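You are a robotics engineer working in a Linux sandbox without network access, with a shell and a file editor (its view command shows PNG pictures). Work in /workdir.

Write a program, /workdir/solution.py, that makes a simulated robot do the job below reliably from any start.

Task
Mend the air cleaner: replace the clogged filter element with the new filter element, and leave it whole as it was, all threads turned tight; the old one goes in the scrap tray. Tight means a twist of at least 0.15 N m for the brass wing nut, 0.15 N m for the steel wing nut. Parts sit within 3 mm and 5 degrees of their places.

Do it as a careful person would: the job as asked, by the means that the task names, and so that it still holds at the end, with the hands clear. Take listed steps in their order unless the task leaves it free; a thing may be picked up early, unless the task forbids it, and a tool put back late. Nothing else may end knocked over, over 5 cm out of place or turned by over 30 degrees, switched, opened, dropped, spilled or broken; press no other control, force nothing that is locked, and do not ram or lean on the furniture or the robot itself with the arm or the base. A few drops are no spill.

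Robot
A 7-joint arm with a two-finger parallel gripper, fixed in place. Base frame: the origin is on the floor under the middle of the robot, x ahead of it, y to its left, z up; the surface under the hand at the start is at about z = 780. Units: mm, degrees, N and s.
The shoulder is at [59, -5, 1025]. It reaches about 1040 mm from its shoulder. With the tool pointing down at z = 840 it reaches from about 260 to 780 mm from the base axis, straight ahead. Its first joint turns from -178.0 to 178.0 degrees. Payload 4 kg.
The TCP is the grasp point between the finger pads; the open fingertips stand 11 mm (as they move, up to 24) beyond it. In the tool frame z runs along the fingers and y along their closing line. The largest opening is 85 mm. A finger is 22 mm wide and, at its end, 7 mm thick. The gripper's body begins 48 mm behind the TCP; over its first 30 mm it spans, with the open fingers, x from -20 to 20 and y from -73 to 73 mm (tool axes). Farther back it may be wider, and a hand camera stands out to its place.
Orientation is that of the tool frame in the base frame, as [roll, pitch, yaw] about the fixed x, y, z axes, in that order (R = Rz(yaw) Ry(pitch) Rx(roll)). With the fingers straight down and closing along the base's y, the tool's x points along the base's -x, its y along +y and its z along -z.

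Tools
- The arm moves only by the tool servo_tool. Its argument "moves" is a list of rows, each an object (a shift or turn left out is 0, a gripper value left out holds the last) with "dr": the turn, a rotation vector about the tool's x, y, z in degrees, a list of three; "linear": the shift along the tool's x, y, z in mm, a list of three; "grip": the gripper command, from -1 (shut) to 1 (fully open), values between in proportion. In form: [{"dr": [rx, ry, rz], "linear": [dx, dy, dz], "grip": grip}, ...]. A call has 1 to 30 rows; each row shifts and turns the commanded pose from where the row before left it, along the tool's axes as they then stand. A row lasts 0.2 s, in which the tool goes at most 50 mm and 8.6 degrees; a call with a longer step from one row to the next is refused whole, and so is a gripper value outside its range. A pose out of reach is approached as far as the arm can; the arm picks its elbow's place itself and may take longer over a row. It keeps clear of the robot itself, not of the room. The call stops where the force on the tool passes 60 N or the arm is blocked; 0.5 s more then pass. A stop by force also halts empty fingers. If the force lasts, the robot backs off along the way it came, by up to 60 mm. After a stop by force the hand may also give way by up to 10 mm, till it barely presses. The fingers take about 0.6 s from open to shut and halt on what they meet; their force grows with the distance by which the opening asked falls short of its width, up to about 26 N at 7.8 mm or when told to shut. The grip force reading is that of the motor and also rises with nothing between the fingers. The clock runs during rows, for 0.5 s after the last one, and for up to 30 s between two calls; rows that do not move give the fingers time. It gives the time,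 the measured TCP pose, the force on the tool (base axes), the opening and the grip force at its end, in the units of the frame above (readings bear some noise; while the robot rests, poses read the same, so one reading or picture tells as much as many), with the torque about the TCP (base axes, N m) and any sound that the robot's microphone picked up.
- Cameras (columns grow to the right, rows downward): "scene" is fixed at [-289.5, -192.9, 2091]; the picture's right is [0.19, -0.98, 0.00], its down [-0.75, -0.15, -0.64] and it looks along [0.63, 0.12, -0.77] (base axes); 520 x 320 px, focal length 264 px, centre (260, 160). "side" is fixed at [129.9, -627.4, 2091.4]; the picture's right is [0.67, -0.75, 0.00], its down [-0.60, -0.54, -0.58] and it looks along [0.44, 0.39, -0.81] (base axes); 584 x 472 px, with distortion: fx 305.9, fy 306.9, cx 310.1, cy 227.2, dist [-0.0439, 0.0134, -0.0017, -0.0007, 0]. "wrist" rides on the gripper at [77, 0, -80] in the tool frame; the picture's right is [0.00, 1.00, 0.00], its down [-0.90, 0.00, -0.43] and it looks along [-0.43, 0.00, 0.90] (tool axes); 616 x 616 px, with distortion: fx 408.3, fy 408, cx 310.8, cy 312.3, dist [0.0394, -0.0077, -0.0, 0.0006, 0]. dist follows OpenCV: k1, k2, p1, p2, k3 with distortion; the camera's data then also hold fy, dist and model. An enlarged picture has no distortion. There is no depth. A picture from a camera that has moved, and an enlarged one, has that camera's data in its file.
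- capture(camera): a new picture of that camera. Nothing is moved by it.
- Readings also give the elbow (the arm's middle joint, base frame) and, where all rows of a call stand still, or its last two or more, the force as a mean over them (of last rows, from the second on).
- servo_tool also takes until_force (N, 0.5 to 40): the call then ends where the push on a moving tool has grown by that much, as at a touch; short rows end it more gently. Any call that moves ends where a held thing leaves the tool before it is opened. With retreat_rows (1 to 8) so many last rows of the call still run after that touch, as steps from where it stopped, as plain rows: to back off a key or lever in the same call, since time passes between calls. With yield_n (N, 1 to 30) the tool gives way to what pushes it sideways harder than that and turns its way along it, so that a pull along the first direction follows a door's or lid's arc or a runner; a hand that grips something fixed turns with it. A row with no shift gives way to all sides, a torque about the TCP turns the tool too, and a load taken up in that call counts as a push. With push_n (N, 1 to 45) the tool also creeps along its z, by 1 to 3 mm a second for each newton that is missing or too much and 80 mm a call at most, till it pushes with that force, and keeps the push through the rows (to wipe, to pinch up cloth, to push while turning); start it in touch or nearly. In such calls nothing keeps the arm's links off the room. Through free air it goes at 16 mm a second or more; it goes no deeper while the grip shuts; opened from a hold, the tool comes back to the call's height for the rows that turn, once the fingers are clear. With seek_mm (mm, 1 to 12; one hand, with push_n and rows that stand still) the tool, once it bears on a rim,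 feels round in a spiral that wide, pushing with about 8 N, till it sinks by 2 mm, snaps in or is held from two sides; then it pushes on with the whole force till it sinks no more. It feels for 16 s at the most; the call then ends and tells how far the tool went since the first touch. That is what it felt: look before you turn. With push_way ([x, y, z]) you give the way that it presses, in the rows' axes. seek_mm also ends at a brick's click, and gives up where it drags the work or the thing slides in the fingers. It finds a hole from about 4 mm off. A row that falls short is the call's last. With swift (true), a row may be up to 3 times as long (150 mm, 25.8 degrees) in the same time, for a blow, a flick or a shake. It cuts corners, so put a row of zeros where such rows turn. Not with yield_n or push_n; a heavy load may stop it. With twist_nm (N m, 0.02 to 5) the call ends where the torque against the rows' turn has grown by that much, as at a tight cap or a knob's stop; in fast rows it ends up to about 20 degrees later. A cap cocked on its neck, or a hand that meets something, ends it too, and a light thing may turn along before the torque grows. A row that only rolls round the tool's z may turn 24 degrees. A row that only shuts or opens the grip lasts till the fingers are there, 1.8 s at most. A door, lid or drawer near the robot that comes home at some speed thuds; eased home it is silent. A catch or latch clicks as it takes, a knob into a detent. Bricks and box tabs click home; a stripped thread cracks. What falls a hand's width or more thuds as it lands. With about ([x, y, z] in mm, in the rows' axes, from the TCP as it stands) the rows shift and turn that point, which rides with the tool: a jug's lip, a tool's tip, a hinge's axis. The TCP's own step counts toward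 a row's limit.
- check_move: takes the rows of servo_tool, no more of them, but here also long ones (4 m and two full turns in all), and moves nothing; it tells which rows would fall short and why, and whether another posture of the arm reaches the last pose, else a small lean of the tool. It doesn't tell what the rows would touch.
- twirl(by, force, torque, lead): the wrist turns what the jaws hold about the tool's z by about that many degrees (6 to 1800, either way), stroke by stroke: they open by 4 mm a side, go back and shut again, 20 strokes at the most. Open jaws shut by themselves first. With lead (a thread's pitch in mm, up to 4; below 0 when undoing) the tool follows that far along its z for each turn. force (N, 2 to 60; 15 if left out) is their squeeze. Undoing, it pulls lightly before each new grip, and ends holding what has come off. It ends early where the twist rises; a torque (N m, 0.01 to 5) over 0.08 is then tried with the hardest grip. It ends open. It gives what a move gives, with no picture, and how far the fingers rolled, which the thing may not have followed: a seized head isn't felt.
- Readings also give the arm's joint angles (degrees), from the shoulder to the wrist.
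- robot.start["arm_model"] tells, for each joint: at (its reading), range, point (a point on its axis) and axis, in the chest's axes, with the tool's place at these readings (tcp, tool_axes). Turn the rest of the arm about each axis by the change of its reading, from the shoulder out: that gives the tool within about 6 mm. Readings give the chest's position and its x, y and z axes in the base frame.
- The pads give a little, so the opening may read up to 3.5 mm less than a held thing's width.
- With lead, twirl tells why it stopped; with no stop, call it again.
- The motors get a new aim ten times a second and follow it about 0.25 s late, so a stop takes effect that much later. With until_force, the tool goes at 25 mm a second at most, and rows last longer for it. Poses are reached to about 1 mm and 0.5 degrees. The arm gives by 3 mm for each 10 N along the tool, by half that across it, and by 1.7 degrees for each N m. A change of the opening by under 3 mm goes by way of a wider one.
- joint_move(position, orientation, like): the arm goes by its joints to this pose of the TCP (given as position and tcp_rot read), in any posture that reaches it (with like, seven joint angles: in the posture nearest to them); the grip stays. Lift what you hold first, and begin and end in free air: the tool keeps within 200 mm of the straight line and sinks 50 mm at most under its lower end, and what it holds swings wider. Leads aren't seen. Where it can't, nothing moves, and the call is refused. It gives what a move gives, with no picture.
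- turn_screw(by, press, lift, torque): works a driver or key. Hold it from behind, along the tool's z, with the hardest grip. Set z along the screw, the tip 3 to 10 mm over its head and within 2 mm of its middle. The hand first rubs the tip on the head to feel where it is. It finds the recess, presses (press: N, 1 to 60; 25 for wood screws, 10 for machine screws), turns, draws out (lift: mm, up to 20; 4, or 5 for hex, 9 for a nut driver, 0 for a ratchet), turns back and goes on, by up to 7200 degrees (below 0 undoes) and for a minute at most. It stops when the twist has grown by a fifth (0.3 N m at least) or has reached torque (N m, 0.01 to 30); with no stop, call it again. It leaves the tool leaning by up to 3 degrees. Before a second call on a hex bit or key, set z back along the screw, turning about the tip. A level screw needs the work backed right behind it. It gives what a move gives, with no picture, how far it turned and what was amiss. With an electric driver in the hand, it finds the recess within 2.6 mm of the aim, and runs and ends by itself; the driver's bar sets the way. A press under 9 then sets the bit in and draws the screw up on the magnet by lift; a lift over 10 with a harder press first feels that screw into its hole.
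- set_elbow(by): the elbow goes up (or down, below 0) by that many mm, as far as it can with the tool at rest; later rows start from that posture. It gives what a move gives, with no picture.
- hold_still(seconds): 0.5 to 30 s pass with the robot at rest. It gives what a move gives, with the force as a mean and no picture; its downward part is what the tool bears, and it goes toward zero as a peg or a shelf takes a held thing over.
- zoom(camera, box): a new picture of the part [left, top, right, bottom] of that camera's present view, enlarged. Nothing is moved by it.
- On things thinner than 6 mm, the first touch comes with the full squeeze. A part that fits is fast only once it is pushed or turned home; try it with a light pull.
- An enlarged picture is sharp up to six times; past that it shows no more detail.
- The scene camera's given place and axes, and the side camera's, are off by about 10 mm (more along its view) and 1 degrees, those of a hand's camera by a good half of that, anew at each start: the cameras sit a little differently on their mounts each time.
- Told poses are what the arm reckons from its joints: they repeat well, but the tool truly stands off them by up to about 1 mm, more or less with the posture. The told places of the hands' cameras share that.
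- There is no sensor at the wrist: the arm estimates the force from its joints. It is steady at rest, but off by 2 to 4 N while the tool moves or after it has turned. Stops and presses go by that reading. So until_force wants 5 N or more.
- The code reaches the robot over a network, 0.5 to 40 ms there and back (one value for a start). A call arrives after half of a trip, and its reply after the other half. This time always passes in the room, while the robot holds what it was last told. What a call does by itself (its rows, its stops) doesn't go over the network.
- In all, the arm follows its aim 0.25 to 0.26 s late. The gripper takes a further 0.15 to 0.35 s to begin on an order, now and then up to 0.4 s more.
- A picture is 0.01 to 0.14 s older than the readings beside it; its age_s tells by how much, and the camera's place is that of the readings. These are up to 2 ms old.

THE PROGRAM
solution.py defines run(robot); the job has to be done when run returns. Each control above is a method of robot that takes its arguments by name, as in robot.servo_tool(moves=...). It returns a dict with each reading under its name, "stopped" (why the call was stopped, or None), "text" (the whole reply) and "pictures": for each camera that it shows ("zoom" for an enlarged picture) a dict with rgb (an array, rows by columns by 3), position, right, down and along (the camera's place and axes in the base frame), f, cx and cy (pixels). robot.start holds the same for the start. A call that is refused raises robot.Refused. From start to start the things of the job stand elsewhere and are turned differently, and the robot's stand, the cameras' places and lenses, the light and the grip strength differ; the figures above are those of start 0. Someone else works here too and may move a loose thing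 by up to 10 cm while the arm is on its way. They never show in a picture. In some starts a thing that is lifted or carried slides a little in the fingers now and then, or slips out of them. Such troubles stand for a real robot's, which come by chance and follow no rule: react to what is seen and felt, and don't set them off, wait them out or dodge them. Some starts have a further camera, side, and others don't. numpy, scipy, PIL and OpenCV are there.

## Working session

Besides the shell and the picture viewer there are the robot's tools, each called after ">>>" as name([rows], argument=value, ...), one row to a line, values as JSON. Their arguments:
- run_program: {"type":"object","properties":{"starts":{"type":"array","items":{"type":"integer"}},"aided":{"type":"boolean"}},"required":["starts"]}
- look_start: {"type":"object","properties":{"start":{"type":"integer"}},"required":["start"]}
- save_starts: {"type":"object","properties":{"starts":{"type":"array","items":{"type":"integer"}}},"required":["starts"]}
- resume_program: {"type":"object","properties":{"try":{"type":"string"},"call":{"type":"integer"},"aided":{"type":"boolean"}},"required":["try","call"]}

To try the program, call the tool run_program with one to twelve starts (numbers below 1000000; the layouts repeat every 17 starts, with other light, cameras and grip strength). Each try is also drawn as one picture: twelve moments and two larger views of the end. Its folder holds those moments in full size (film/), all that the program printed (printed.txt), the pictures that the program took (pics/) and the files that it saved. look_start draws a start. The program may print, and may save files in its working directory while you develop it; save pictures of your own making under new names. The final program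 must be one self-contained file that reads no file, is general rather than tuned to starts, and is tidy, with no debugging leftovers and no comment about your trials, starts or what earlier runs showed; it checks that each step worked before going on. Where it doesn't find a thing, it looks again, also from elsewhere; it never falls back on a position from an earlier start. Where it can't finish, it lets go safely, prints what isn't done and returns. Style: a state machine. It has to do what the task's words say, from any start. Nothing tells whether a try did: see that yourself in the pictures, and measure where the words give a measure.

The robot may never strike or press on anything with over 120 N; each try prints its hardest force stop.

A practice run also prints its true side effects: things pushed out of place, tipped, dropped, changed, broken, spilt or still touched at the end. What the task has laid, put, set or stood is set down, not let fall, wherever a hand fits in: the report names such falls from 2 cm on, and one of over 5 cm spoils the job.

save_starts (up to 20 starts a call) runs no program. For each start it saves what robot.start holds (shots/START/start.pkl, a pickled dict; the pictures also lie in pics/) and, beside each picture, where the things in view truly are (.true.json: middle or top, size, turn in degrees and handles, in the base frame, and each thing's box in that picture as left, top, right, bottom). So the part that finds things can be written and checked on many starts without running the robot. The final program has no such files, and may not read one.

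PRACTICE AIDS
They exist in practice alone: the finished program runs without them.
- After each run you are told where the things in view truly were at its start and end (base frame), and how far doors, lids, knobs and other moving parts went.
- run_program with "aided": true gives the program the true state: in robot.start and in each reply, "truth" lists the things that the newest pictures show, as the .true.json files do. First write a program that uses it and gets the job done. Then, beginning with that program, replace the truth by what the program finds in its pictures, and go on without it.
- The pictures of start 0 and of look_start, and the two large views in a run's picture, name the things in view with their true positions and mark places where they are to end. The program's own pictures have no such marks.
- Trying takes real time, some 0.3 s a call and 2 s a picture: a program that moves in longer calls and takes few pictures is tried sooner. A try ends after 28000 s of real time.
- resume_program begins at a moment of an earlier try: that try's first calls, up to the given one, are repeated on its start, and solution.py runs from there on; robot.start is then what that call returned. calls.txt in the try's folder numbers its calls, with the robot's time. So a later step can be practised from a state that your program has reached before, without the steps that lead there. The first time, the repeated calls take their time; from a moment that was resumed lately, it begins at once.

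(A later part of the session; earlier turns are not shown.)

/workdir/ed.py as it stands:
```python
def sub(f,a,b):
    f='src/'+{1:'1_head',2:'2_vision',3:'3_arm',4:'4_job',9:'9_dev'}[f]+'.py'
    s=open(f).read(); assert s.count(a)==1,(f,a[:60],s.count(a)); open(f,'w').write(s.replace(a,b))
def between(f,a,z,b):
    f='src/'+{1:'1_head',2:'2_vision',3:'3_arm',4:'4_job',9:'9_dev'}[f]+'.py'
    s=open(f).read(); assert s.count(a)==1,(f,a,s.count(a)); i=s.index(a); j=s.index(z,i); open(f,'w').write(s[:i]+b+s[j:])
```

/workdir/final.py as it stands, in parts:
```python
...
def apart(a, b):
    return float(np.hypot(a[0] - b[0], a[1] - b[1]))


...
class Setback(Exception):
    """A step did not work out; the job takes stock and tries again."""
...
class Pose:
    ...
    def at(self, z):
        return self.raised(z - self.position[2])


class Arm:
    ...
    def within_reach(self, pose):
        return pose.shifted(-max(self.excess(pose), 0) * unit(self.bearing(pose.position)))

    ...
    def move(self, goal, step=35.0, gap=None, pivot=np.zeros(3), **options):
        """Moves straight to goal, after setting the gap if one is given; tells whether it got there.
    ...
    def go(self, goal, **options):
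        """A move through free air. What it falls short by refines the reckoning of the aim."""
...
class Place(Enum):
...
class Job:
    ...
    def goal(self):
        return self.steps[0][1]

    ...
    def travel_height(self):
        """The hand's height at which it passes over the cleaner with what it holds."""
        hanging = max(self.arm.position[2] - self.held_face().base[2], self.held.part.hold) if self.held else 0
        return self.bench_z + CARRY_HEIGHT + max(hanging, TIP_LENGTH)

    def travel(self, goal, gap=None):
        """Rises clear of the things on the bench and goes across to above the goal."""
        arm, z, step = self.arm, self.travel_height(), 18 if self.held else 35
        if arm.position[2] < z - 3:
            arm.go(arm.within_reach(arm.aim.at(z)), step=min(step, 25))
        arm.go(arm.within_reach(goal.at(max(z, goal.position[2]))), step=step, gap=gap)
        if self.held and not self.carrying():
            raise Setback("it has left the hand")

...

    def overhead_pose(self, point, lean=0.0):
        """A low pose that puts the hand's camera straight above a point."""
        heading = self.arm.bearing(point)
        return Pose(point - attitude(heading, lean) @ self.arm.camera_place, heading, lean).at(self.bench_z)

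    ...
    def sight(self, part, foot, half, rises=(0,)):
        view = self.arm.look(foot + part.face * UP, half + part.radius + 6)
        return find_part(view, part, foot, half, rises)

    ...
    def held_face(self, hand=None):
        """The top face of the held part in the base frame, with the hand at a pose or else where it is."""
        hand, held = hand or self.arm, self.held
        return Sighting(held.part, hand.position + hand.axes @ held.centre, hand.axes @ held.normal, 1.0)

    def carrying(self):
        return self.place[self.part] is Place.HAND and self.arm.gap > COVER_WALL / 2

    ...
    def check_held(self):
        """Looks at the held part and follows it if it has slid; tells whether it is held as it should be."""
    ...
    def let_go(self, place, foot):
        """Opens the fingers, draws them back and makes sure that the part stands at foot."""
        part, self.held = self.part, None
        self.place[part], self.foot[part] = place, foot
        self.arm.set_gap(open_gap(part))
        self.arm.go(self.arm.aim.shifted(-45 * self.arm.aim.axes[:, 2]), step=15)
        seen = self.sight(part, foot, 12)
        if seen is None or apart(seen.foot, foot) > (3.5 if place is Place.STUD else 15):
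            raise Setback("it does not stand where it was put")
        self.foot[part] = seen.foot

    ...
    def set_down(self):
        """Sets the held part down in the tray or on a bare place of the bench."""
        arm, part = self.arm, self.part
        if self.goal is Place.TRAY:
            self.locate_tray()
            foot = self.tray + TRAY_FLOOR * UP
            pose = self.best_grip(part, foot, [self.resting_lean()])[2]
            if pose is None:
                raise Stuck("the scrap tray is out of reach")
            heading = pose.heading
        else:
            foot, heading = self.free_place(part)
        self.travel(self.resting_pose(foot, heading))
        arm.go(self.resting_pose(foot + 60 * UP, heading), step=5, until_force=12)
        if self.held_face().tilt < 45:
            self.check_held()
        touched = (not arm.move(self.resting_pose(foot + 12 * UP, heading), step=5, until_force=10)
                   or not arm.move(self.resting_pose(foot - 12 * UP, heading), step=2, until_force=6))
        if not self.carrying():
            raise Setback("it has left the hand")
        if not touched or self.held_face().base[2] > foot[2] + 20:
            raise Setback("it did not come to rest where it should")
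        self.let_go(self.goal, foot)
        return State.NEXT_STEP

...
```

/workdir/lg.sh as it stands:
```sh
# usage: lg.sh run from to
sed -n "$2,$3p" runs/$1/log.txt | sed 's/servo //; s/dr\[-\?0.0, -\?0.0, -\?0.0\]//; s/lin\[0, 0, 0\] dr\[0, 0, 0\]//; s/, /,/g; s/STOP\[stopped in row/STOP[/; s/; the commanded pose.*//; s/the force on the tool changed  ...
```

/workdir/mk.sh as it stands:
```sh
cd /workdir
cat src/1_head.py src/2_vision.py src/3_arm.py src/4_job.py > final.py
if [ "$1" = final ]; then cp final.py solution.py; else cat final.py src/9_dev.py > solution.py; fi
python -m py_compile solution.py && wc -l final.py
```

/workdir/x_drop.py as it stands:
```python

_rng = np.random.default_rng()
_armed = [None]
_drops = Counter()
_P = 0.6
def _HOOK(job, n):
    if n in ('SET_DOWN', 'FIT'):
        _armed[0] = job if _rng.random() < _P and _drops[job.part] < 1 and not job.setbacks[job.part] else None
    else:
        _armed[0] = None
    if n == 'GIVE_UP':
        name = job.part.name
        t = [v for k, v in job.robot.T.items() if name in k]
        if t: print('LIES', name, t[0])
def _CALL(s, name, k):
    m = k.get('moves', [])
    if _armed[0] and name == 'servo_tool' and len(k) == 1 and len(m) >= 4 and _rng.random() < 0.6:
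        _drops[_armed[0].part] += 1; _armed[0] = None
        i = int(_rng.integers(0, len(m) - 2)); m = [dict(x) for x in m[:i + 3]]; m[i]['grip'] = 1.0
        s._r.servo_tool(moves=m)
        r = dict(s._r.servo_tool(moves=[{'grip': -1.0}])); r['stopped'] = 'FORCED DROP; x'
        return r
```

```bash
cd /workdir && sh lg.sh 025_start1 1 110 190
```

```text
== LOCATE 05:09:32 red cover call 104 bench 779.9 stud [ 459.81 -317.98 779.9 ]
#105 t227 n1 g[85] p[480.9,-272.8,1064.6] r[180.0,-0.1,-32.7] F[1.0,-0.8,-0.7] Mz0.24 gap85.1 -24,-8 
 TRUE new filter element [367.0,-221.0] 780.0 120.0 0
 TRUE red cover [588.0,-74.0] 780.0 108.0 180
 TRUE steel wing nut [535.0,-165.0] 780.0 -126.0 0
 TRUE air cleaner housing [460.0,-318.0] 780.0 -135.0 0
 TRUE scrap tray [318.0,-445.0] 780.0 -135.0 0
#106 t229 n4 lin[-43.1,-0.5,40.6] dr[-0.0,24.9,0.2] p[451.1,-252.4,1017.1] r[179.7,-24.7,-32.6] F[2.0,0.3,-0.9] Mz0.09 gap85.1 -28,-8 
#107 zoom pic1 [188,195,428,436]
 TRUE foam sleeve [459.0,-320.0] 838.0 -135.0 0
 TRUE white retaining plate [459.0,-319.0] 893.0 -135.0 0
 TRUE brass wing nut [460.0,-318.0] 903.0 -135.0 0
#108 t230 n4 lin[-26.9,-102.5,-12.5] dr[5.6,0.0,-11.9] p[472.7,-147.9,1016.9] r[179.8,-24.9,-19.6] F[-0.2,-1.7,-1.2] Mz0.29 gap85.1 -33,-6 
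#109 zoom pic2 [340,177,581,418]
#110 t233 n6 lin[-6.7,197.9,-3.1] dr[-11.1,0.0,23.9] p[365.0,-315.3,1016.7] r[179.8,-24.6,-45.7] F[0.4,0.0,-0.2] Mz0.04 gap85.1 -18,-3 
#111 zoom pic3 [36,178,275,416]
 find_part red cover NONE sc0.01
 find_part red cover NONE sc0.01
 find_part red cover NONE sc0.02
 find_standing None
 fit_body None
 examine [ 480.9 -272.7 779.9] -> None
#112 t237 n3 lin[55.9,-61.2,-37.9] dr[3.2,0.0,-6.9] p[432.5,-294.6,1074.5] r[179.7,-24.8,-38.3] F[-1.3,-0.5,-1.9] Mz0.21 gap85.1 -26,-5 
#113 zoom pic4 [189,197,428,436]
#114 t239 n4 lin[-27.1,-102.5,-12.7] dr[5.5,0.0,-11.7] p[464.3,-194.1,1074.3] r[-179.9,-24.6,-25.8] F[1.3,-0.2,-0.9] Mz0.32 gap85.1 -30,-2 
#115 zoom pic5 [338,174,584,419]
#116 t242 n6 lin[-6.7,198.1,-3.2] dr[-10.9,0.0,23.4] p[340.3,-349.2,1075.4] r[179.9,-24.9,-51.3] F[1.1,-0.9,-1.9] Mz0.07 gap85.1 -16,-1 
#117 zoom pic6 [36,177,278,419]
 find_part red cover NONE sc0.03
 find_part red cover NONE sc0.02
 find_part red cover NONE sc0.02
 find_standing None
 fit_body None
 examine [ 459.81 -317.98 837.9 ] -> None
#118 t246 n5 lin[22.0,-146.2,-17.3] dr[7.8,0.0,-16.7] p[451.5,-252.2,1100.8] r[179.6,-25.0,-32.7] F[-0.2,-0.4,-1.0] Mz0.22 gap85.1 -24,-3 
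#119 capture pic7 
#120 t249 n7 lin[-9.2,-223.0,87.4] dr[11.3,0.0,-24.2] p[559.4,-55.2,1016.7] r[179.8,-24.8,-6.3] F[1.8,1.2,-1.2] Mz0.08 gap85.1 -37,-16 
#121 zoom pic8 [186,195,425,435]
#122 t251 n4 lin[-27.5,-103.2,-12.8] dr[5.2,0.0,-11.1] p[531.4,50.0,1016.9] r[179.9,-24.9,6.1] F[0.6,-1.2,-1.6] Mz0.27 gap85.1 -42,-14 
#123 zoom pic9 [339,172,582,415]
#124 t253 n6 lin[-6.1,199.2,-2.8] dr[-10.3,0.0,22.1] p[510.8,-148.5,1016.5] r[-179.9,-24.9,-18.5] F[1.0,-0.5,-1.7] Mz0.22 gap85.1 -32,-10 
#125 zoom pic10 [38,176,277,416]
 find_part red cover NONE sc0.22
 find_part red cover foot[585.75 -51.6 749.9 ] tilt0.0 sup0.60 w0 sc0.31
 find_part red cover NONE sc0.11
 find_standing None
 fit_body red cover foot[589.33 -74.28 801.17] tilt1.4 sup0.56 w144 mid[588.22 -73.98 848.16] toward165 base800.1
#126 t259 n4 lin[41.8,-88.5,-55.9] dr[4.4,0.0,-9.5] p[546.7,-68.1,1085.4] r[179.8,-24.9,-8.1] F[0.3,1.4,-1.0] Mz-0.08 gap85.1 -40,-10 
#127 zoom pic11 [227,231,387,390]
 face_score 0.2
 face_score 0.43
 examine [595.97 -58.09 779.9 ] -> red cover foot[587.51 -73.79 878.15] tilt178.6 sup0.56 w144
 place_of Place.TOPPLED
 place_of Place.TOPPLED
== PICK_UP 05:10:13 red cover call 127 bench 779.9 stud [ 459.81 -317.98 779.9 ]
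 toppled_grip (Pose(position=array([ 582.86,-113.96, 876.98]),heading=np.float64(-15.054922206755018),lean=-23.59394875441137,roll=0.0),3)
#128 t262 n8 lin[35.6,39.0,101.0] dr[-0.1,-48.6,7.0] g[30] p[582.5,-114.1,983.6] r[-179.8,23.8,-15.0] F[1.0,-0.9,-0.8] Mz-0.21 gap30.5 -28,-11 
#129 t267 n22 lin[42.8,-0.0,97.8] {uf10} p[581.5,-114.5,878.0] r[-179.9,23.8,-15.0] F[0.4,0.7,-0.7] Mz0.46 gap30.5 -28,-13 
#130 t268 n1 g[0] p[581.5,-114.5,878.0] r[-179.9,23.8,-15.0] F[-0.5,1.0,-0.3] Mz0.43 gap4.5 -28,-13 
 TRUE red cover [587.0,-74.0] 780.0 109.0 180
#131 zoom pic12 [76,96,339,358]
 loose red cover foot[583.16 -85.02 881.41] tilt174.0 sup0.58 w0
 note_grip None [ 35.66 -37.12 86.88] sup0.50 lean154.8 loose[ 37.11 -35.9 82.13][ 0.47 -0.07 0.88]
#132 t270 n6 lin[-10.4,0.0,-23.8] {uf14} p[582.2,-114.9,904.6] r[-180.0,23.8,-15.0] F[1.2,-1.0,-2.8] Mz-0.34 gap4.5 -28,-13 
 TRUE red cover [588.0,-75.0] 806.0 109.0 180
 feel_to False foot[587.24 -77.67 904.69]
== SET_DOWN 05:10:25 red cover call 132 bench 779.9 stud [ 459.81 -317.98 779.9 ]
 parking_place (array([ 585.69,-227.97, 779.9 ]),np.float64(-23.431127900232894))
#133 t272 n9 lin[-74.9,0.6,-141.2] p[574.4,-113.1,1021.6] r[179.8,22.9,-15.2] F[1.6,-0.5,-1.5] Mz-0.28 gap4.5 -9,-5 out of reach,approached as far as the arm can: row 7 (row 7: joint 6 at it
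 TRUE red cover [581.0,-74.0] 922.0 109.0 179
!! Setback the hand did not get to its goal
== TAKE_STOCK 05:10:28 red cover call 133 bench 779.9 stud [ 459.81 -317.98 779.9 ]
#134 t273 n9 lin[-16.8,0.2,-37.2] {uf15} p[574.0,-113.5,1032.0] r[180.0,22.0,-15.1] F[0.2,1.1,-1.3] Mz0.04 gap4.5 -6,-4 out of reach,approached as far as the arm can: row 4 (row 4: joint 6 a
 TRUE red cover [581.0,-74.0] 932.0 109.0 178
== SET_DOWN 05:10:30 red cover call 134 bench 779.9 stud [ 459.81 -317.98 779.9 ]
 parking_place (array([ 585.69,-227.97, 779.9 ]),np.float64(-23.431127900232894))
#135 t274 n1 lin[0.0,0.0,0.0] p[574.0,-113.5,1031.9] r[180.0,22.0,-15.1] F[0.2,1.0,-1.2] Mz0.07 gap4.5 -6,-4 
!! Setback the hand did not get to its goal
== TAKE_STOCK 05:10:31 red cover call 135 bench 779.9 stud [ 459.81 -317.98 779.9 ]
#136 t275 n7 lin[-11.4,0.0,-28.3] {uf15} p[573.8,-114.3,1037.5] r[-179.8,21.3,-15.0] F[-1.5,-1.1,-0.2] Mz-0.06 gap4.5 -6,-4 out of reach,approached as far as the arm can: row 2 (row 2: joint
 TRUE red cover [582.0,-75.0] 937.0 109.0 177
== SET_DOWN 05:10:32 red cover call 136 bench 779.9 stud [ 459.81 -317.98 779.9 ]
 parking_place (array([ 585.69,-227.97, 779.9 ]),np.float64(-23.431127900232894))
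#137 t276 n1 lin[0.0,0.0,0.0] p[573.8,-114.2,1037.4] r[-179.8,21.3,-15.0] F[-1.1,-1.2,0.1] Mz-0.06 gap4.5 -6,-4 
!! Setback the hand did not get to its goal
== TAKE_STOCK 05:10:33 red cover call 137 bench 779.9 stud [ 459.81 -317.98 779.9 ]
#138 t277 n5 lin[-9.1,-0.1,-23.3] {uf15} p[574.5,-114.1,1044.1] r[-179.5,20.3,-15.4] F[0.2,-0.6,-1.4] Mz0.0 gap4.5 -9,-5 out of reach,approached as far as the arm can: row 2 (row 2: joint 6 
 TRUE red cover [584.0,-75.0] 943.0 108.0 176
== SET_DOWN 05:10:34 red cover call 138 bench 779.9 stud [ 459.81 -317.98 779.9 ]
 parking_place (array([ 585.69,-227.97, 779.9 ]),np.float64(-23.431127900232894))
#139 t278 n1 lin[0.0,0.0,0.0] p[574.6,-114.1,1043.9] r[-179.5,20.3,-15.4] F[0.3,-0.8,-1.2] Mz-0.01 gap4.5 -9,-5 
 TRUE red cover [584.0,-75.0] 942.0 108.0 176
!! Setback the hand did not get to its goal
== TAKE_STOCK 05:10:35 red cover call 139 bench 779.9 stud [ 459.81 -317.98 779.9 ]
#140 t278 n4 lin[-6.4,-0.2,-17.4] {uf15} p[574.5,-115.1,1050.1] r[-179.8,19.7,-15.5] F[1.0,0.7,-2.0] Mz0.03 gap4.5 -9,-5 out of reach,approached as far as the arm can: row 2 (row 2: joint 6 
 TRUE red cover [584.0,-76.0] 948.0 108.0 176
== SET_DOWN 05:10:37 red cover call 140 bench 779.9 stud [ 459.81 -317.98 779.9 ]
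 parking_place (array([ 585.69,-227.97, 779.9 ]),np.float64(-23.431127900232894))
#141 t279 n1 lin[0.0,0.0,0.0] p[574.6,-115.1,1050.0] r[-179.8,19.7,-15.5] F[0.8,0.8,-1.7] Mz0.04 gap4.5 -9,-5 
 TRUE red cover [584.0,-76.0] 947.0 108.0 176
!! Setback the hand did not get to its goal
== TAKE_STOCK 05:10:38 red cover call 141 bench 779.9 stud [ 459.81 -317.98 779.9 ]
#142 t280 n3 lin[-4.2,-0.0,-11.7] {uf15} p[574.2,-115.1,1054.0] r[-179.7,19.2,-15.5] F[0.1,0.3,-0.3] Mz0.04 gap4.5 -9,-5 out of reach,approached as far as the arm can: row 2 (row 2: joint 6 
 TRUE red cover [584.0,-76.0] 951.0 108.0 175
== SET_DOWN 05:10:39 red cover call 142 bench 779.9 stud [ 459.81 -317.98 779.9 ]
 parking_place (array([ 585.69,-227.97, 779.9 ]),np.float64(-23.431127900232894))
#143 t281 n1 lin[0.0,0.0,0.0] p[574.2,-115.1,1053.9] r[-179.7,19.2,-15.5] F[0.0,-0.1,0.2] Mz0.03 gap4.5 -9,-5 
!! Setback the hand did not get to its goal
== TAKE_STOCK 05:10:40 red cover call 143 bench 779.9 stud [ 459.81 -317.98 779.9 ]
#144 t282 n2 lin[-2.8,-0.0,-8.0] {uf15} p[574.4,-114.8,1059.3] r[-179.5,18.8,-15.4] F[-0.8,-0.3,-0.8] Mz-0.09 gap4.5 -9,-5 out of reach,approached as far as the arm can: row 2 (row 2: joint 
```

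View /workdir/runs/025_start1/film.png

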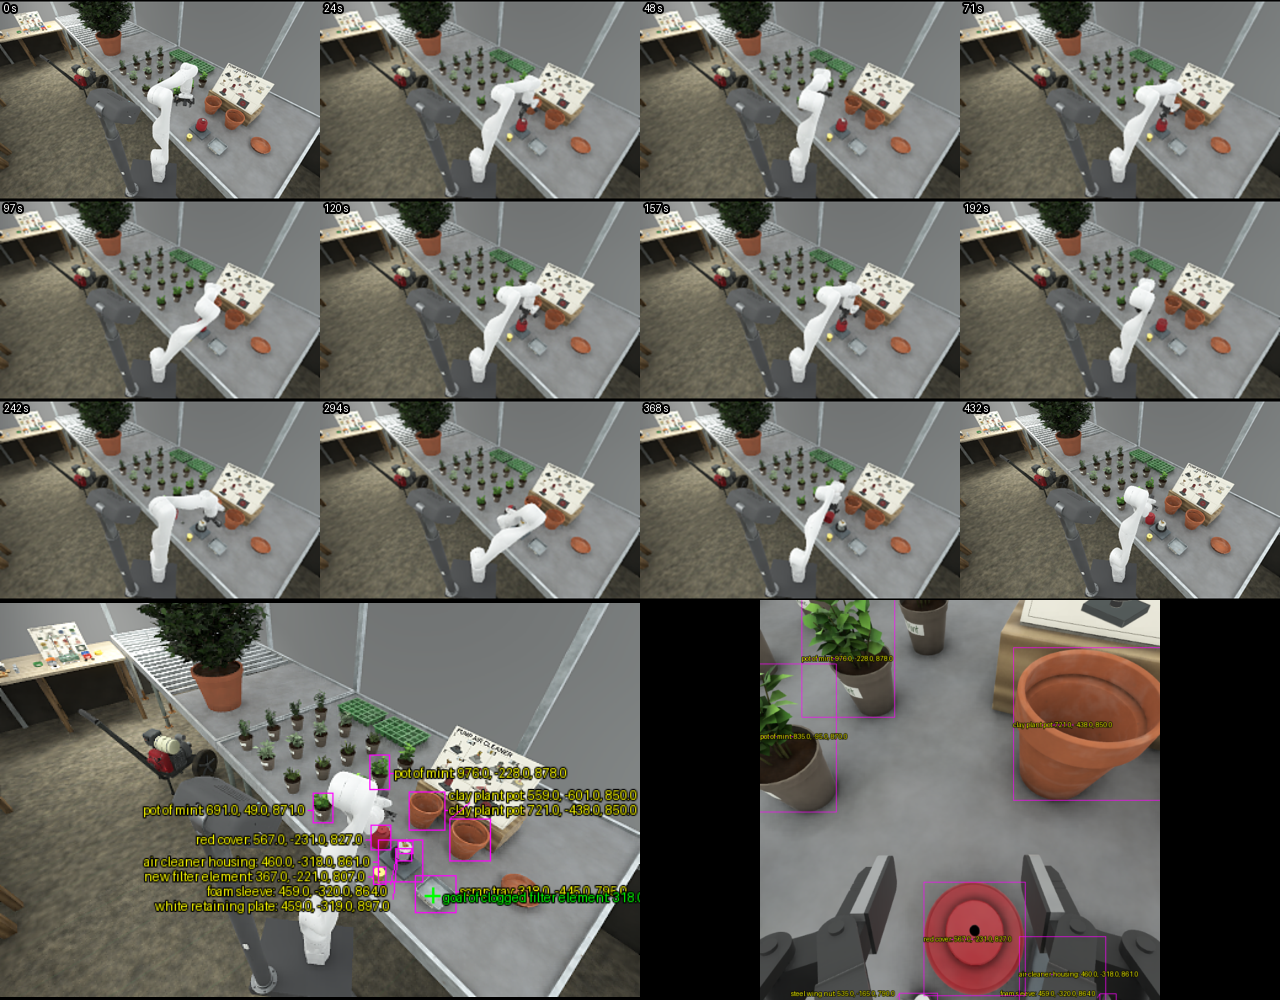

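```bash
cd /workdir && sh lg.sh 025_start1 110 300 170 | grep -v "find_part\|zoom pic"; sh lg.sh 025_start1 75 76 400
```

```text
#144 t282 n2 lin[-2.8,-0.0,-8.0] {uf15} p[574.4,-114.8,1059.3] r[-179.5,18.8,-15.4] F[-0.8,-0.3,-0.8] Mz-0.09 gap4.5 -9,-5 out of reach,approached as far as the arm can: 
 TRUE red cover [585.0,-76.0] 956.0 108.0 175
== SET_DOWN 05:10:41 red cover call 144 bench 779.9 stud [ 459.81 -317.98 779.9 ]
 parking_place (array([ 585.69,-227.97, 779.9 ]),np.float64(-23.431127900232894))
#145 t283 n1 lin[0.0,0.0,0.0] p[574.4,-114.8,1059.3] r[-179.5,18.8,-15.4] F[-1.1,-0.4,-0.8] Mz-0.11 gap4.5 -9,-5 
#146 t285 n6 lin[-29.4,96.7,3.4] dr[1.0,19.2,7.7] p[514.7,-197.1,1060.5] r[-179.8,-0.8,-23.3] F[-0.3,0.9,-1.1] Mz0.18 gap4.5 -8,-2 
 TRUE red cover [546.0,-167.0] 945.0 98.0 155
#147 capture pic13 
 TRUE red cover [546.0,-167.0] 944.0 98.0 155
 still_bare True
#148 t288 n8 lin[28.2,37.5,12.3] dr[0.0,55.0,0.0] p[529.1,-244.9,1061.2] r[-179.4,-55.6,-23.8] F[-2.7,-0.6,-1.1] Mz0.2 gap4.5 -60,44 
 TRUE red cover [590.0,-227.0] 980.0 74.0 101
#149 t294 n30 lin[-121.5,-0.1,85.1] {uf12} p[529.2,-243.5,911.9] r[-179.4,-55.6,-23.7] F[0.8,1.8,2.4] Mz-0.01 gap4.5 -52,43 
 TRUE red cover [590.0,-226.0] 830.0 74.0 101
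#150 t295 n3 lin[-12.2,-0.0,8.5] {uf12} p[529.4,-243.6,896.9] r[-179.4,-55.6,-23.8] F[-1.0,-0.8,-1.6] Mz0.19 gap4.5 -51,43 
 TRUE red cover [591.0,-226.0] 815.0 74.0 101
#151 t298 n10 lin[-37.9,0.4,26.6] {uf10} p[529.8,-243.4,851.0] r[-179.4,-55.6,-23.7] F[0.4,0.8,-0.9] Mz-0.02 gap4.5 -48,44 
 TRUE red cover [591.0,-226.0] 769.0 74.0 101
#152 t300 n12 lin[-19.7,0.0,13.8] {uf6} p[530.7,-243.8,840.4] r[-179.2,-56.4,-23.9] F[0.8,-0.9,0.8] Mz-0.16 gap4.5 -46,43 STOP[ 9: force
 TRUE red cover [592.0,-226.0] 760.0 74.0 100
#153 t302 n1 g[64] p[529.9,-243.4,840.2] r[-179.6,-55.9,-23.5] F[0.7,-2.3,-1.2] Mz0.0 gap64.4 -46,43 
 TRUE red cover [585.0,-225.0] 762.0 73.0 91
#154 t303 n4 lin[0.0,0.0,-45.0] p[495.5,-229.5,865.3] r[-179.6,-55.9,-23.5] F[2.0,0.2,-1.3] Mz-0.44 gap64.4 -48,41 
!! Setback it does not stand where it was put
== TAKE_STOCK 05:11:09 red cover call 155 bench 779.9 stud [ 459.81 -317.98 779.9 ]
#156 t304 n1 g[64] p[496.0,-229.3,865.4] r[-179.6,-55.9,-23.5] F[0.4,-0.4,-2.0] Mz-0.29 gap64.4 -48,41 
#157 t309 n24 lin[96.4,0.0,-67.5] {uf15} p[495.0,-228.8,983.0] r[-179.7,-55.9,-23.4] F[-0.3,-0.2,-0.1] Mz-0.03 gap64.4 -61,38 
== LOCATE 05:11:13 red cover call 157 bench 779.9 stud [ 459.81 -317.98 779.9 ]
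#158 t310 n1 g[85] p[494.9,-228.8,981.7] r[-179.6,-55.9,-23.5] F[-0.3,-0.5,0.6] Mz-0.02 gap85.1 -61,38 
#159 t314 n4 lin[55.6,-37.6,7.8] dr[0.0,-30.0,0.0] p[551.3,-213.3,1016.0] r[-179.9,-25.8,-23.5] F[-0.1,-0.6,1.4] Mz0.12 gap85.1 -2,-1 
#161 t315 n4 lin[-27.8,-103.4,-13.1] dr[4.8,0.0,-10.4] p[556.0,-104.5,1016.5] r[-179.9,-25.7,-12.0] F[0.4,-1.7,1.8] Mz0.05 gap85.1 -7,-2 
#163 t318 n6 lin[-5.7,200.4,-2.7] dr[-9.7,0.0,20.7] p[477.2,-289.6,1015.9] r[-179.5,-25.8,-35.0] F[0.4,-0.7,1.3] Mz0.0 gap85.1 3,2 
 find_standing None
 fit_body red cover foot[ 539.67 -211.54 823.09] tilt91.2 sup0.90 w73 mid[ 584.51 -225.58 822.1 ] toward-17 base779.3
#165 t325 n9 lin[227.2,-150.6,112.2] dr[5.6,0.0,-12.1] p[772.3,-280.6,1013.7] r[-179.6,-25.5,-21.7] F[1.4,0.2,1.3] Mz-0.02 gap85.1 1,0 
 face_score 0.55
#167 t329 n14 lin[-421.3,56.3,-196.7] dr[-2.6,0.0,5.6] p[325.8,-140.5,1008.3] r[-179.7,-25.4,-27.8] F[0.2,-1.3,1.4] Mz0.18 gap85.1 1,1 
 face_score 0.04
 examine [ 585.69 -227.97 779.9 ] -> red cover foot[ 539.67 -211.54 823.09] tilt91.2 sup0.90 w73
 place_of Place.TOPPLED
 place_of Place.TOPPLED
== PICK_UP 05:11:33 red cover call 168 bench 779.9 stud [ 459.81 -317.98 779.9 ]
 toppled_grip (Pose(position=array([ 628.77,-239.43, 834.77]),heading=-17.37705237758136,lean=-14,roll=0.0),45.8)
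#169 t333 n10 lin[287.9,-28.7,63.7] dr[1.0,-39.0,-10.1] g[62] p[613.4,-231.2,985.9] r[-179.7,13.4,-17.3] F[1.7,-1.4,-0.8] Mz0.05 gap62.4 2,6 
#170 t339 n30 lin[59.9,3.0,135.6] {uf10} p[638.0,-241.3,840.6] r[-179.7,13.4,-17.3] F[-0.5,0.0,1.9] Mz-0.15 gap62.4 2,6 
#171 t340 n1 lin[2.0,0.1,4.5] {uf10} p[638.9,-241.4,836.0] r[-179.7,13.4,-17.3] F[-0.6,0.0,0.7] Mz-0.05 gap62.4 2,6 
#172 t341 n4 lin[-8.8,0.0,2.0] {uf8} p[630.4,-239.0,836.2] r[-179.7,13.3,-17.3] F[1.9,0.1,-1.8] Mz-0.14 gap62.4 2,6 
 TRUE red cover [582.0,-225.0] 761.0 73.0 91
#173 t343 n1 g[0] p[630.5,-239.0,836.2] r[-179.7,13.3,-17.3] F[1.7,0.1,-2.3] Mz-0.15 gap45.6 2,6 
 TRUE red cover [582.0,-224.0] 761.0 74.0 91
 loose red cover foot[ 534.05 -208.02 800.02] tilt79.0 sup0.70 w0
 note_grip None [ 2.52 -0.33 14.57] sup0.53 lean77.9 loose[-4.56 -0.09 19.91][ 0.91 0.01 -0.41]
#175 t346 n6 lin[-6.4,0.0,-25.6] {uf14} p[628.4,-238.9,861.9] r[-179.7,13.3,-17.3] F[0.0,0.4,-0.3] Mz0.28 gap45.6 2,6 
 TRUE red cover [579.0,-224.0] 787.0 74.0 91
 feel_to False foot[ 537.97 -210.15 849.15]
== SET_DOWN 05:11:45 red cover call 175 bench 779.9 stud [ 459.81 -317.98 779.9 ]
 parking_place (array([ 585.69,-227.97, 779.9 ]),np.float64(-23.431127900232894))
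#176 t349 n12 lin[-100.3,-5.1,-182.3] p[577.3,-218.4,1063.6] r[-179.7,13.2,-17.3] F[-0.7,1.3,-1.1] Mz0.32 gap45.6 2,6 
 TRUE red cover [528.0,-204.0] 988.0 74.0 91
#177 t351 n4 lin[-65.2,0.8,11.0] dr[0.7,14.0,6.0] p[515.4,-197.8,1062.3] r[-179.4,-0.6,-23.2] F[-1.3,1.2,-0.5] Mz0.12 gap45.6 2,2 
 TRUE red cover [473.0,-180.0] 967.0 59.0 77
#178 capture pic21 
 still_bare True
#179 t354 n8 lin[88.2,0.7,39.4] dr[0.0,55.0,0.0] p[606.5,-238.1,1062.7] r[-179.4,-55.6,-23.9] F[-2.6,1.5,0.0] Mz0.48 gap45.6 -4,5 
 TRUE red cover [602.0,-237.0] 944.0 34.0 22
#180 t359 n23 lin[-92.6,-0.1,64.9] {uf12} p[607.7,-237.6,950.5] r[-179.4,-55.6,-23.8] F[1.3,0.4,0.3] Mz-0.26 gap45.6 -5,4 
 TRUE red cover [603.0,-236.0] 831.0 34.0 22
 loose red cover foot[ 588.37 -229.38 848.84] tilt21.6 sup0.97 w0
 check_held True [ 3.03 -0.35 14.01] sup0.53 lean88.9 loose[-4.05 -0.11 19.35][ 0.98 -0.01 -0.22]
#182 t366 n21 lin[-28.3,0.0,95.0] dr[0.0,-56.1,0.0] {uf10} p[628.2,-245.7,849.0] r[-179.8,0.7,-23.4] F[0.5,0.4,2.3] Mz0.01 gap45.6 4,2 
 TRUE red cover [585.0,-227.0] 763.0 62.0 84
#183 t368 n12 lin[0.5,0.0,24.0] {uf6} p[628.8,-246.3,838.6] r[-179.7,0.4,-23.4] F[1.1,-1.4,-2.1] Mz0.08 gap45.6 4,2 STOP[ 10: force
 TRUE red cover [585.0,-227.0] 761.0 68.0 92
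#184 t370 n1 g[64] p[628.8,-246.3,838.6] r[-179.7,0.4,-23.4] F[1.3,-2.4,-3.2] Mz0.08 gap63.6 4,2 
 TRUE red cover [581.0,-236.0] 765.0 67.0 91
#185 t372 n3 lin[0.0,0.0,-45.0] p[628.5,-246.5,883.5] r[-179.7,0.4,-23.4] F[-0.2,-1.9,-3.5] Mz-0.07 gap63.6 4,2 
!! Setback it does not stand where it was put
== TAKE_STOCK 05:12:21 red cover call 186 bench 779.9 stud [ 459.81 -317.98 779.9 ]
#187 t372 n1 g[64] p[628.5,-246.5,883.5] r[-179.7,0.4,-23.4] F[-0.2,-1.8,-3.0] Mz-0.06 gap63.6 4,2 
#188 t377 n21 lin[-1.9,0.0,-100.2] {uf15} p[627.2,-246.1,984.1] r[-179.7,0.4,-23.5] F[-0.2,0.2,-1.0] Mz-0.3 gap63.6 4,2 
== LOCATE 05:12:25 red cover call 188 bench 779.9 stud [ 459.81 -317.98 779.9 ]
#189 t378 n1 g[85] p[627.2,-246.1,983.9] r[-179.7,0.4,-23.5] F[0.3,0.3,-1.0] Mz-0.31 gap85.1 4,2 
#190 t380 n4 lin[-74.9,-0.7,-44.7] dr[0.0,26.1,0.0] p[551.7,-212.8,1017.0] r[-179.4,-25.7,-23.5] F[1.6,0.4,-0.9] Mz-0.48 gap85.1 3,3 
#192 t382 n4 lin[-27.9,-103.3,-13.0] dr[4.8,0.0,-10.4] p[556.4,-104.9,1016.1] r[-179.9,-25.9,-11.9] F[-0.3,-0.7,0.4] Mz-0.11 gap85.1 -1,0 
#194 t383 n6 lin[-5.7,200.4,-2.8] dr[-9.7,0.0,20.7] p[476.6,-290.7,1015.1] r[-179.2,-25.7,-34.9] F[0.2,1.5,0.6] Mz-0.13 gap85.1 8,6 
 find_standing None
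 fit_body red cover foot[ 537.28 -216.91 823.14] tilt91.9 sup0.89 w67 mid[ 580.28 -235.82 821.59] toward-24 base778.5
#196 t390 n9 lin[229.1,-121.4,114.1] dr[4.5,0.0,-9.7] p[759.6,-312.9,1012.4] r[-179.6,-25.5,-24.6] F[-1.6,0.8,0.7] Mz-0.09 gap85.1 6,2 
 face_score 0.63
#198 t393 n14 lin[-422.1,6.8,-198.8] dr[-0.3,0.0,0.6] p[331.9,-127.5,1009.2] r[-179.8,-25.7,-24.9] F[1.7,0.2,0.6] Mz-0.19 gap85.1 4,-1 
 face_score 0.05
 examine [ 585.69 -227.97 779.9 ] -> red cover foot[ 537.28 -216.91 823.14] tilt91.9 sup0.89 w67
 place_of Place.TOPPLED
 place_of Place.TOPPLED
== PICK_UP 05:12:42 red cover call 199 bench 779.9 stud [ 459.81 -317.98 779.9 ]
 toppled_grip (Pose(position=array([ 622.73,-254.48, 833.75]),heading=-23.731287397346968,lean=-14,roll=0.0),45.8)
#200 t397 n10 lin[287.2,-4.0,64.7] dr[0.1,-39.0,-1.1] g[62] p[607.4,-246.3,986.3] r[-179.7,13.4,-23.4] F[1.1,0.5,-0.1] Mz-0.07 gap62.4 7,2 
#201 t403 n30 lin[60.6,1.1,136.8] {uf10} p[631.8,-256.2,838.4] r[-179.7,13.4,-23.5] F[-0.8,-1.0,2.1] Mz-0.12 gap62.4 6,3 
#202 t404 n1 lin[2.0,0.0,4.6] {uf10} p[632.7,-255.9,833.0] r[-179.7,13.4,-23.5] F[0.5,-0.1,-0.9] Mz0.07 gap62.4 6,3 
#203 t405 n3 lin[-8.8,0.0,1.9] {uf8} p[624.9,-252.9,833.9] r[-179.7,13.3,-23.5] F[1.6,0.5,-1.4] Mz-0.03 gap62.4 6,3 
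 TRUE red cover [578.0,-235.0] 766.0 67.0 91
#204 t407 n1 g[0] p[624.5,-253.0,834.0] r[-179.7,13.3,-23.5] F[0.5,-0.5,1.1] Mz-0.1 gap45.6 6,3 
 TRUE red cover [574.0,-235.0] 770.0 71.0 91
 loose red cover foot[ 540.9 -220.62 833.49] tilt95.8 sup0.56 w0
 note_grip None [ 2.72 0.29 13.27] sup0.53 lean78.6 loose[6.11 0.56 8.9 ][ 0.99 -0.03 -0.13]
#206 t409 n6 lin[-6.1,0.0,-24.5] {uf14} p[624.5,-252.7,859.2] r[-179.7,13.2,-23.5] F[0.0,0.6,-2.2] Mz-0.08 gap45.6 6,3 
 TRUE red cover [574.0,-235.0] 795.0 71.0 91
 feel_to False foot[ 538.06 -214.92 848.54]
== SET_DOWN 05:12:54 red cover call 206 bench 779.9 stud [ 459.81 -317.98 779.9 ]
 parking_place (array([ 585.69,-227.97, 779.9 ]),np.float64(-23.431127900232894))
#207 t412 n12 lin[-101.8,-0.6,-184.2] p[571.8,-231.8,1062.1] r[-179.7,13.3,-23.5] F[0.5,1.6,-1.3] Mz0.1 gap45.1 6,3 
 TRUE red cover [522.0,-214.0] 998.0 71.0 91
#208 t413 n4 lin[-66.4,-9.0,10.2] dr[-0.0,14.0,-0.3] p[513.2,-195.9,1060.6] r[-179.9,-0.7,-23.3] F[0.2,0.0,-0.2] Mz0.15 gap45.1 6,2 
 TRUE red cover [467.0,-180.0] 975.0 69.0 77
#209 capture pic30 
 still_bare True
#210 t416 n8 lin[92.0,0.6,39.5] dr[0.0,55.0,0.0] p[608.7,-237.8,1064.1] r[-179.8,-55.7,-23.6] F[-2.8,2.6,0.4] Mz0.06 gap45.1 -4,10 
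 TRUE red cover [600.0,-238.0] 945.0 57.0 22
#211 t421 n23 lin[-93.6,0.0,65.5] {uf12} p[609.0,-237.8,950.2] r[-179.9,-55.7,-23.5] F[2.3,-0.8,0.6] Mz0.0 gap45.1 -8,7 
 TRUE red cover [601.0,-238.0] 831.0 57.0 22
 check_held True [ 2.72 0.29 13.27] sup0.53 lean78.6 loose[6.11 0.56 8.9 ][ 0.99 -0.03 -0.13]
#213 t424 n10 lin[-39.6,0.0,27.7] {uf10} p[609.7,-237.7,901.0] r[-179.9,-55.7,-23.5] F[-0.9,-1.0,-1.5] Mz0.12 gap45.1 -8,7 
 TRUE red cover [602.0,-238.0] 782.0 57.0 22
#214 t426 n12 lin[-19.7,0.0,13.8] {uf6} p[610.1,-237.6,893.9] r[180.0,-55.8,-23.5] F[1.2,-0.8,-0.3] Mz-0.13 gap45.1 -7,7 STOP[ 8: force
 TRUE red cover [602.0,-238.0] 775.0 57.0 22
#215 t427 n1 g[64] p[610.1,-237.5,893.8] r[180.0,-55.8,-23.5] F[1.1,-0.1,0.2] Mz-0.19 gap64.4 -7,7 
 TRUE red cover [567.0,-231.0] 780.0 56.0 0
#216 t428 n4 lin[0.0,0.0,-45.0] p[575.6,-222.9,919.1] r[-179.9,-55.8,-23.5] F[0.7,-1.0,-1.7] Mz-0.19 gap64.4 -8,6 
!! Setback it does not stand where it was put
== GIVE_UP 05:13:16 red cover call 217 bench 779.9 stud [ 459.81 -317.98 779.9 ]
#218 t429 n1 g[64] p[575.9,-222.9,918.6] r[180.0,-55.8,-23.5] F[1.0,-0.8,-0.9] Mz-0.21 gap64.4 -8,6 
#219 t432 n13 lin[52.6,0.0,-36.8] {uf15} p[575.1,-222.9,982.8] r[180.0,-55.9,-23.5] F[-0.7,1.4,-0.3] Mz0.05 gap64.4 -7,6 
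== SET_DOWN 05:10:30 red cover call 134 bench 779.9 stud [ 459.81 -317.98 779.9 ]
 parking_place (array([ 585.69,-227.97, 779.9 ]),np.float64(-23.431127900232894))
```

```bash
cd /workdir && cat > e1.py <<'E'
from ed import *
between(4,"    def travel(self, goal, gap=None):","    def overhead_pose",'''    def clear_pose(self):
        """The pose above the hand from which it travels; the wrist cannot lean back up there."""
        aim = self.arm.aim
        return self.arm.within_reach(replace(aim, lean=max(aim.lean, 0)).at(self.travel_height()))

    def travel(self, goal, gap=None):
        """Rises clear of the things on the bench and goes across to above the goal."""
        arm, z, step = self.arm, self.travel_height(), 18 if self.held else 35
        if arm.position[2] < z - 3:
            arm.go(self.clear_pose(), step=min(step, 25))
        arm.go(arm.within_reach(goal.at(max(z, goal.position[2]))), step=step, gap=gap)
        if self.held and not self.carrying():
            raise Setback("it has left the hand")

    def withdraw(self):
        """Draws the hand up gently from wherever it is; tells whether nothing held it back."""
        arm = self.arm
        return arm.position[2] > self.travel_height() - 3 or arm.move(self.clear_pose(), step=5, until_force=15)

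''')
sub(4,'''        if self.held_face().tilt < 45:
            self.check_held()''','''        if self.held.tilt > 135:     # its face looks toward the camera
            self.check_held()''')
sub(4,'''        seen = self.sight(part, foot, 12)
        if seen is None or apart(seen.foot, foot) > (3.5 if place is Place.STUD else 15):''','''        seen = self.sight(part, foot, 12 if place is Place.STUD else 30)
        if seen is None or (place is Place.STUD and apart(seen.foot, foot) > 3.5):''')
E
python e1.py && sh mk.sh; grep -n "^== LOCATE\|^== PICK" runs/024_start2/log.txt runs/024_start7/log.txt | cut -c1-110; grep -n "FORCED" runs/024_start2/log.txt runs/024_start7/log.txt | cut -c1-50
```

```text
1652 final.py
runs/024_start2/log.txt:150:== LOCATE 04:38:34 steel wing nut call 86 bench 780.0 stud [ 565.82 -282.67  780. 
runs/024_start2/log.txt:194:== PICK_UP 04:39:06 steel wing nut call 107 bench 780.0 stud [ 565.82 -282.67  780
runs/024_start2/log.txt:207:== LOCATE 04:39:16 steel wing nut call 114 bench 780.0 stud [ 565.82 -282.67  780.
runs/024_start2/log.txt:224:== PICK_UP 04:39:24 steel wing nut call 121 bench 780.0 stud [ 565.82 -282.67  780
runs/024_start2/log.txt:237:== LOCATE 04:39:34 steel wing nut call 128 bench 780.0 stud [ 565.82 -282.67  780.
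runs/024_start2/log.txt:285:== LOCATE 04:39:58 red cover call 148 bench 780.0 stud [ 565.82 -282.67  780.  ]
runs/024_start2/log.txt:315:== PICK_UP 04:40:19 red cover call 163 bench 780.0 stud [ 565.82 -282.67  780.  ]
runs/024_start2/log.txt:338:== LOCATE 04:40:34 red cover call 172 bench 780.0 stud [ 565.82 -282.67  780.  ]
runs/024_start2/log.txt:354:== PICK_UP 04:40:44 red cover call 179 bench 780.0 stud [ 565.82 -282.67  780.  ]
runs/024_start2/log.txt:377:== LOCATE 04:40:55 red cover call 188 bench 780.0 stud [ 565.82 -282.67  780.  ]
runs/024_start2/log.txt:393:== PICK_UP 04:41:05 red cover call 195 bench 780.0 stud [ 565.82 -282.67  780.  ]
runs/024_start2/log.txt:407:== LOCATE 04:41:16 red cover call 202 bench 780.0 stud [ 565.82 -282.67  780.  ]
runs/024_start2/log.txt:423:== PICK_UP 04:41:27 red cover call 209 bench 780.0 stud [ 565.82 -282.67  780.  ]
runs/024_start2/log.txt:462:== LOCATE 04:41:54 red cover call 228 bench 780.0 stud [ 565.82 -282.67  780.  ]
runs/024_start2/log.txt:565:== LOCATE 04:44:08 brass wing nut call 287 bench 780.0 stud [ 565.5  -282.69  780.
runs/024_start2/log.txt:723:== LOCATE 04:46:02 new filter element call 368 bench 780.0 stud [ 565.5  -282.69  
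runs/024_start2/log.txt:805:== LOCATE 04:46:45 foam sleeve call 409 bench 780.0 stud [ 565.48 -282.84  780.  ]
runs/024_start2/log.txt:859:== LOCATE 04:47:08 foam sleeve call 437 bench 780.0 stud [ 565.9  -282.59  780.  ]
runs/024_start2/log.txt:986:== LOCATE 04:48:10 retaining plate call 500 bench 780.0 stud [ 565.73 -282.42  780
runs/024_start2/log.txt:1355:== LOCATE 04:53:54 steel wing nut call 698 bench 780.0 stud [ 565.65 -282.76  780
runs/024_start2/log.txt:1371:== PICK_UP 04:54:02 steel wing nut call 705 bench 780.0 stud [ 565.65 -282.76  78
runs/024_start2/log.txt:1393:== LOCATE 04:54:15 steel wing nut call 714 bench 780.0 stud [ 565.65 -282.76  780
runs/024_start2/log.txt:1602:== LOCATE 04:57:46 clogged filter element call 834 bench 780.0 stud [ 565.84 -282
runs/024_start2/log.txt:1623:== LOCATE 04:57:55 steel wing nut call 843 bench 780.0 stud [ 565.84 -282.5   780
runs/024_start2/log.txt:1640:== PICK_UP 04:58:02 steel wing nut call 850 bench 780.0 stud [ 565.84 -282.5   78
runs/024_start2/log.txt:1650:== LOCATE 04:58:07 steel wing nut call 855 bench 780.0 stud [ 565.84 -282.5   780
runs/024_start2/log.txt:1667:== PICK_UP 04:58:16 steel wing nut call 862 bench 780.0 stud [ 565.84 -282.5   78
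runs/024_start2/log.txt:1677:== LOCATE 04:58:22 steel wing nut call 867 bench 780.0 stud [ 565.84 -282.5   780
runs/024_start7/log.txt:201:== LOCATE 04:39:08 red cover call 107 bench 779.9 stud [ 495.28 -353.55  779.9 ]
runs/024_start7/log.txt:316:== LOCATE 04:41:26 brass wing nut call 169 bench 779.9 stud [ 495.3  -353.41  779.
runs/024_start7/log.txt:332:== PICK_UP 04:41:36 brass wing nut call 176 bench 779.9 stud [ 495.3  -353.41  779
runs/024_start2/log.txt:145:#85 servo t191 n12 lin
runs/024_start2/log.txt:147:!! Setback a move was 
runs/024_start2/log.txt:279:#147 servo t310 n5 lin
runs/024_start2/log.txt:282:!! Setback a move was 
runs/024_start2/log.txt:799:#407 servo t820 n9 lin
runs/024_start2/log.txt:801:!! Setback a move was 
runs/024_start2/log.txt:980:#498 servo t955 n9 lin
runs/024_start2/log.txt:982:!! Setback a move was 
runs/024_start7/log.txt:196:#106 servo t222 n5 lin
runs/024_start7/log.txt:198:!! Setback a move was 
runs/024_start7/log.txt:310:#168 servo t372 n10 li
runs/024_start7/log.txt:313:!! Setback a move was 
```

```bash
cd /workdir && sh mk.sh && cat x_drop.py >> solution.py && python -m py_compile solution.py
```

```text
1652 final.py
```

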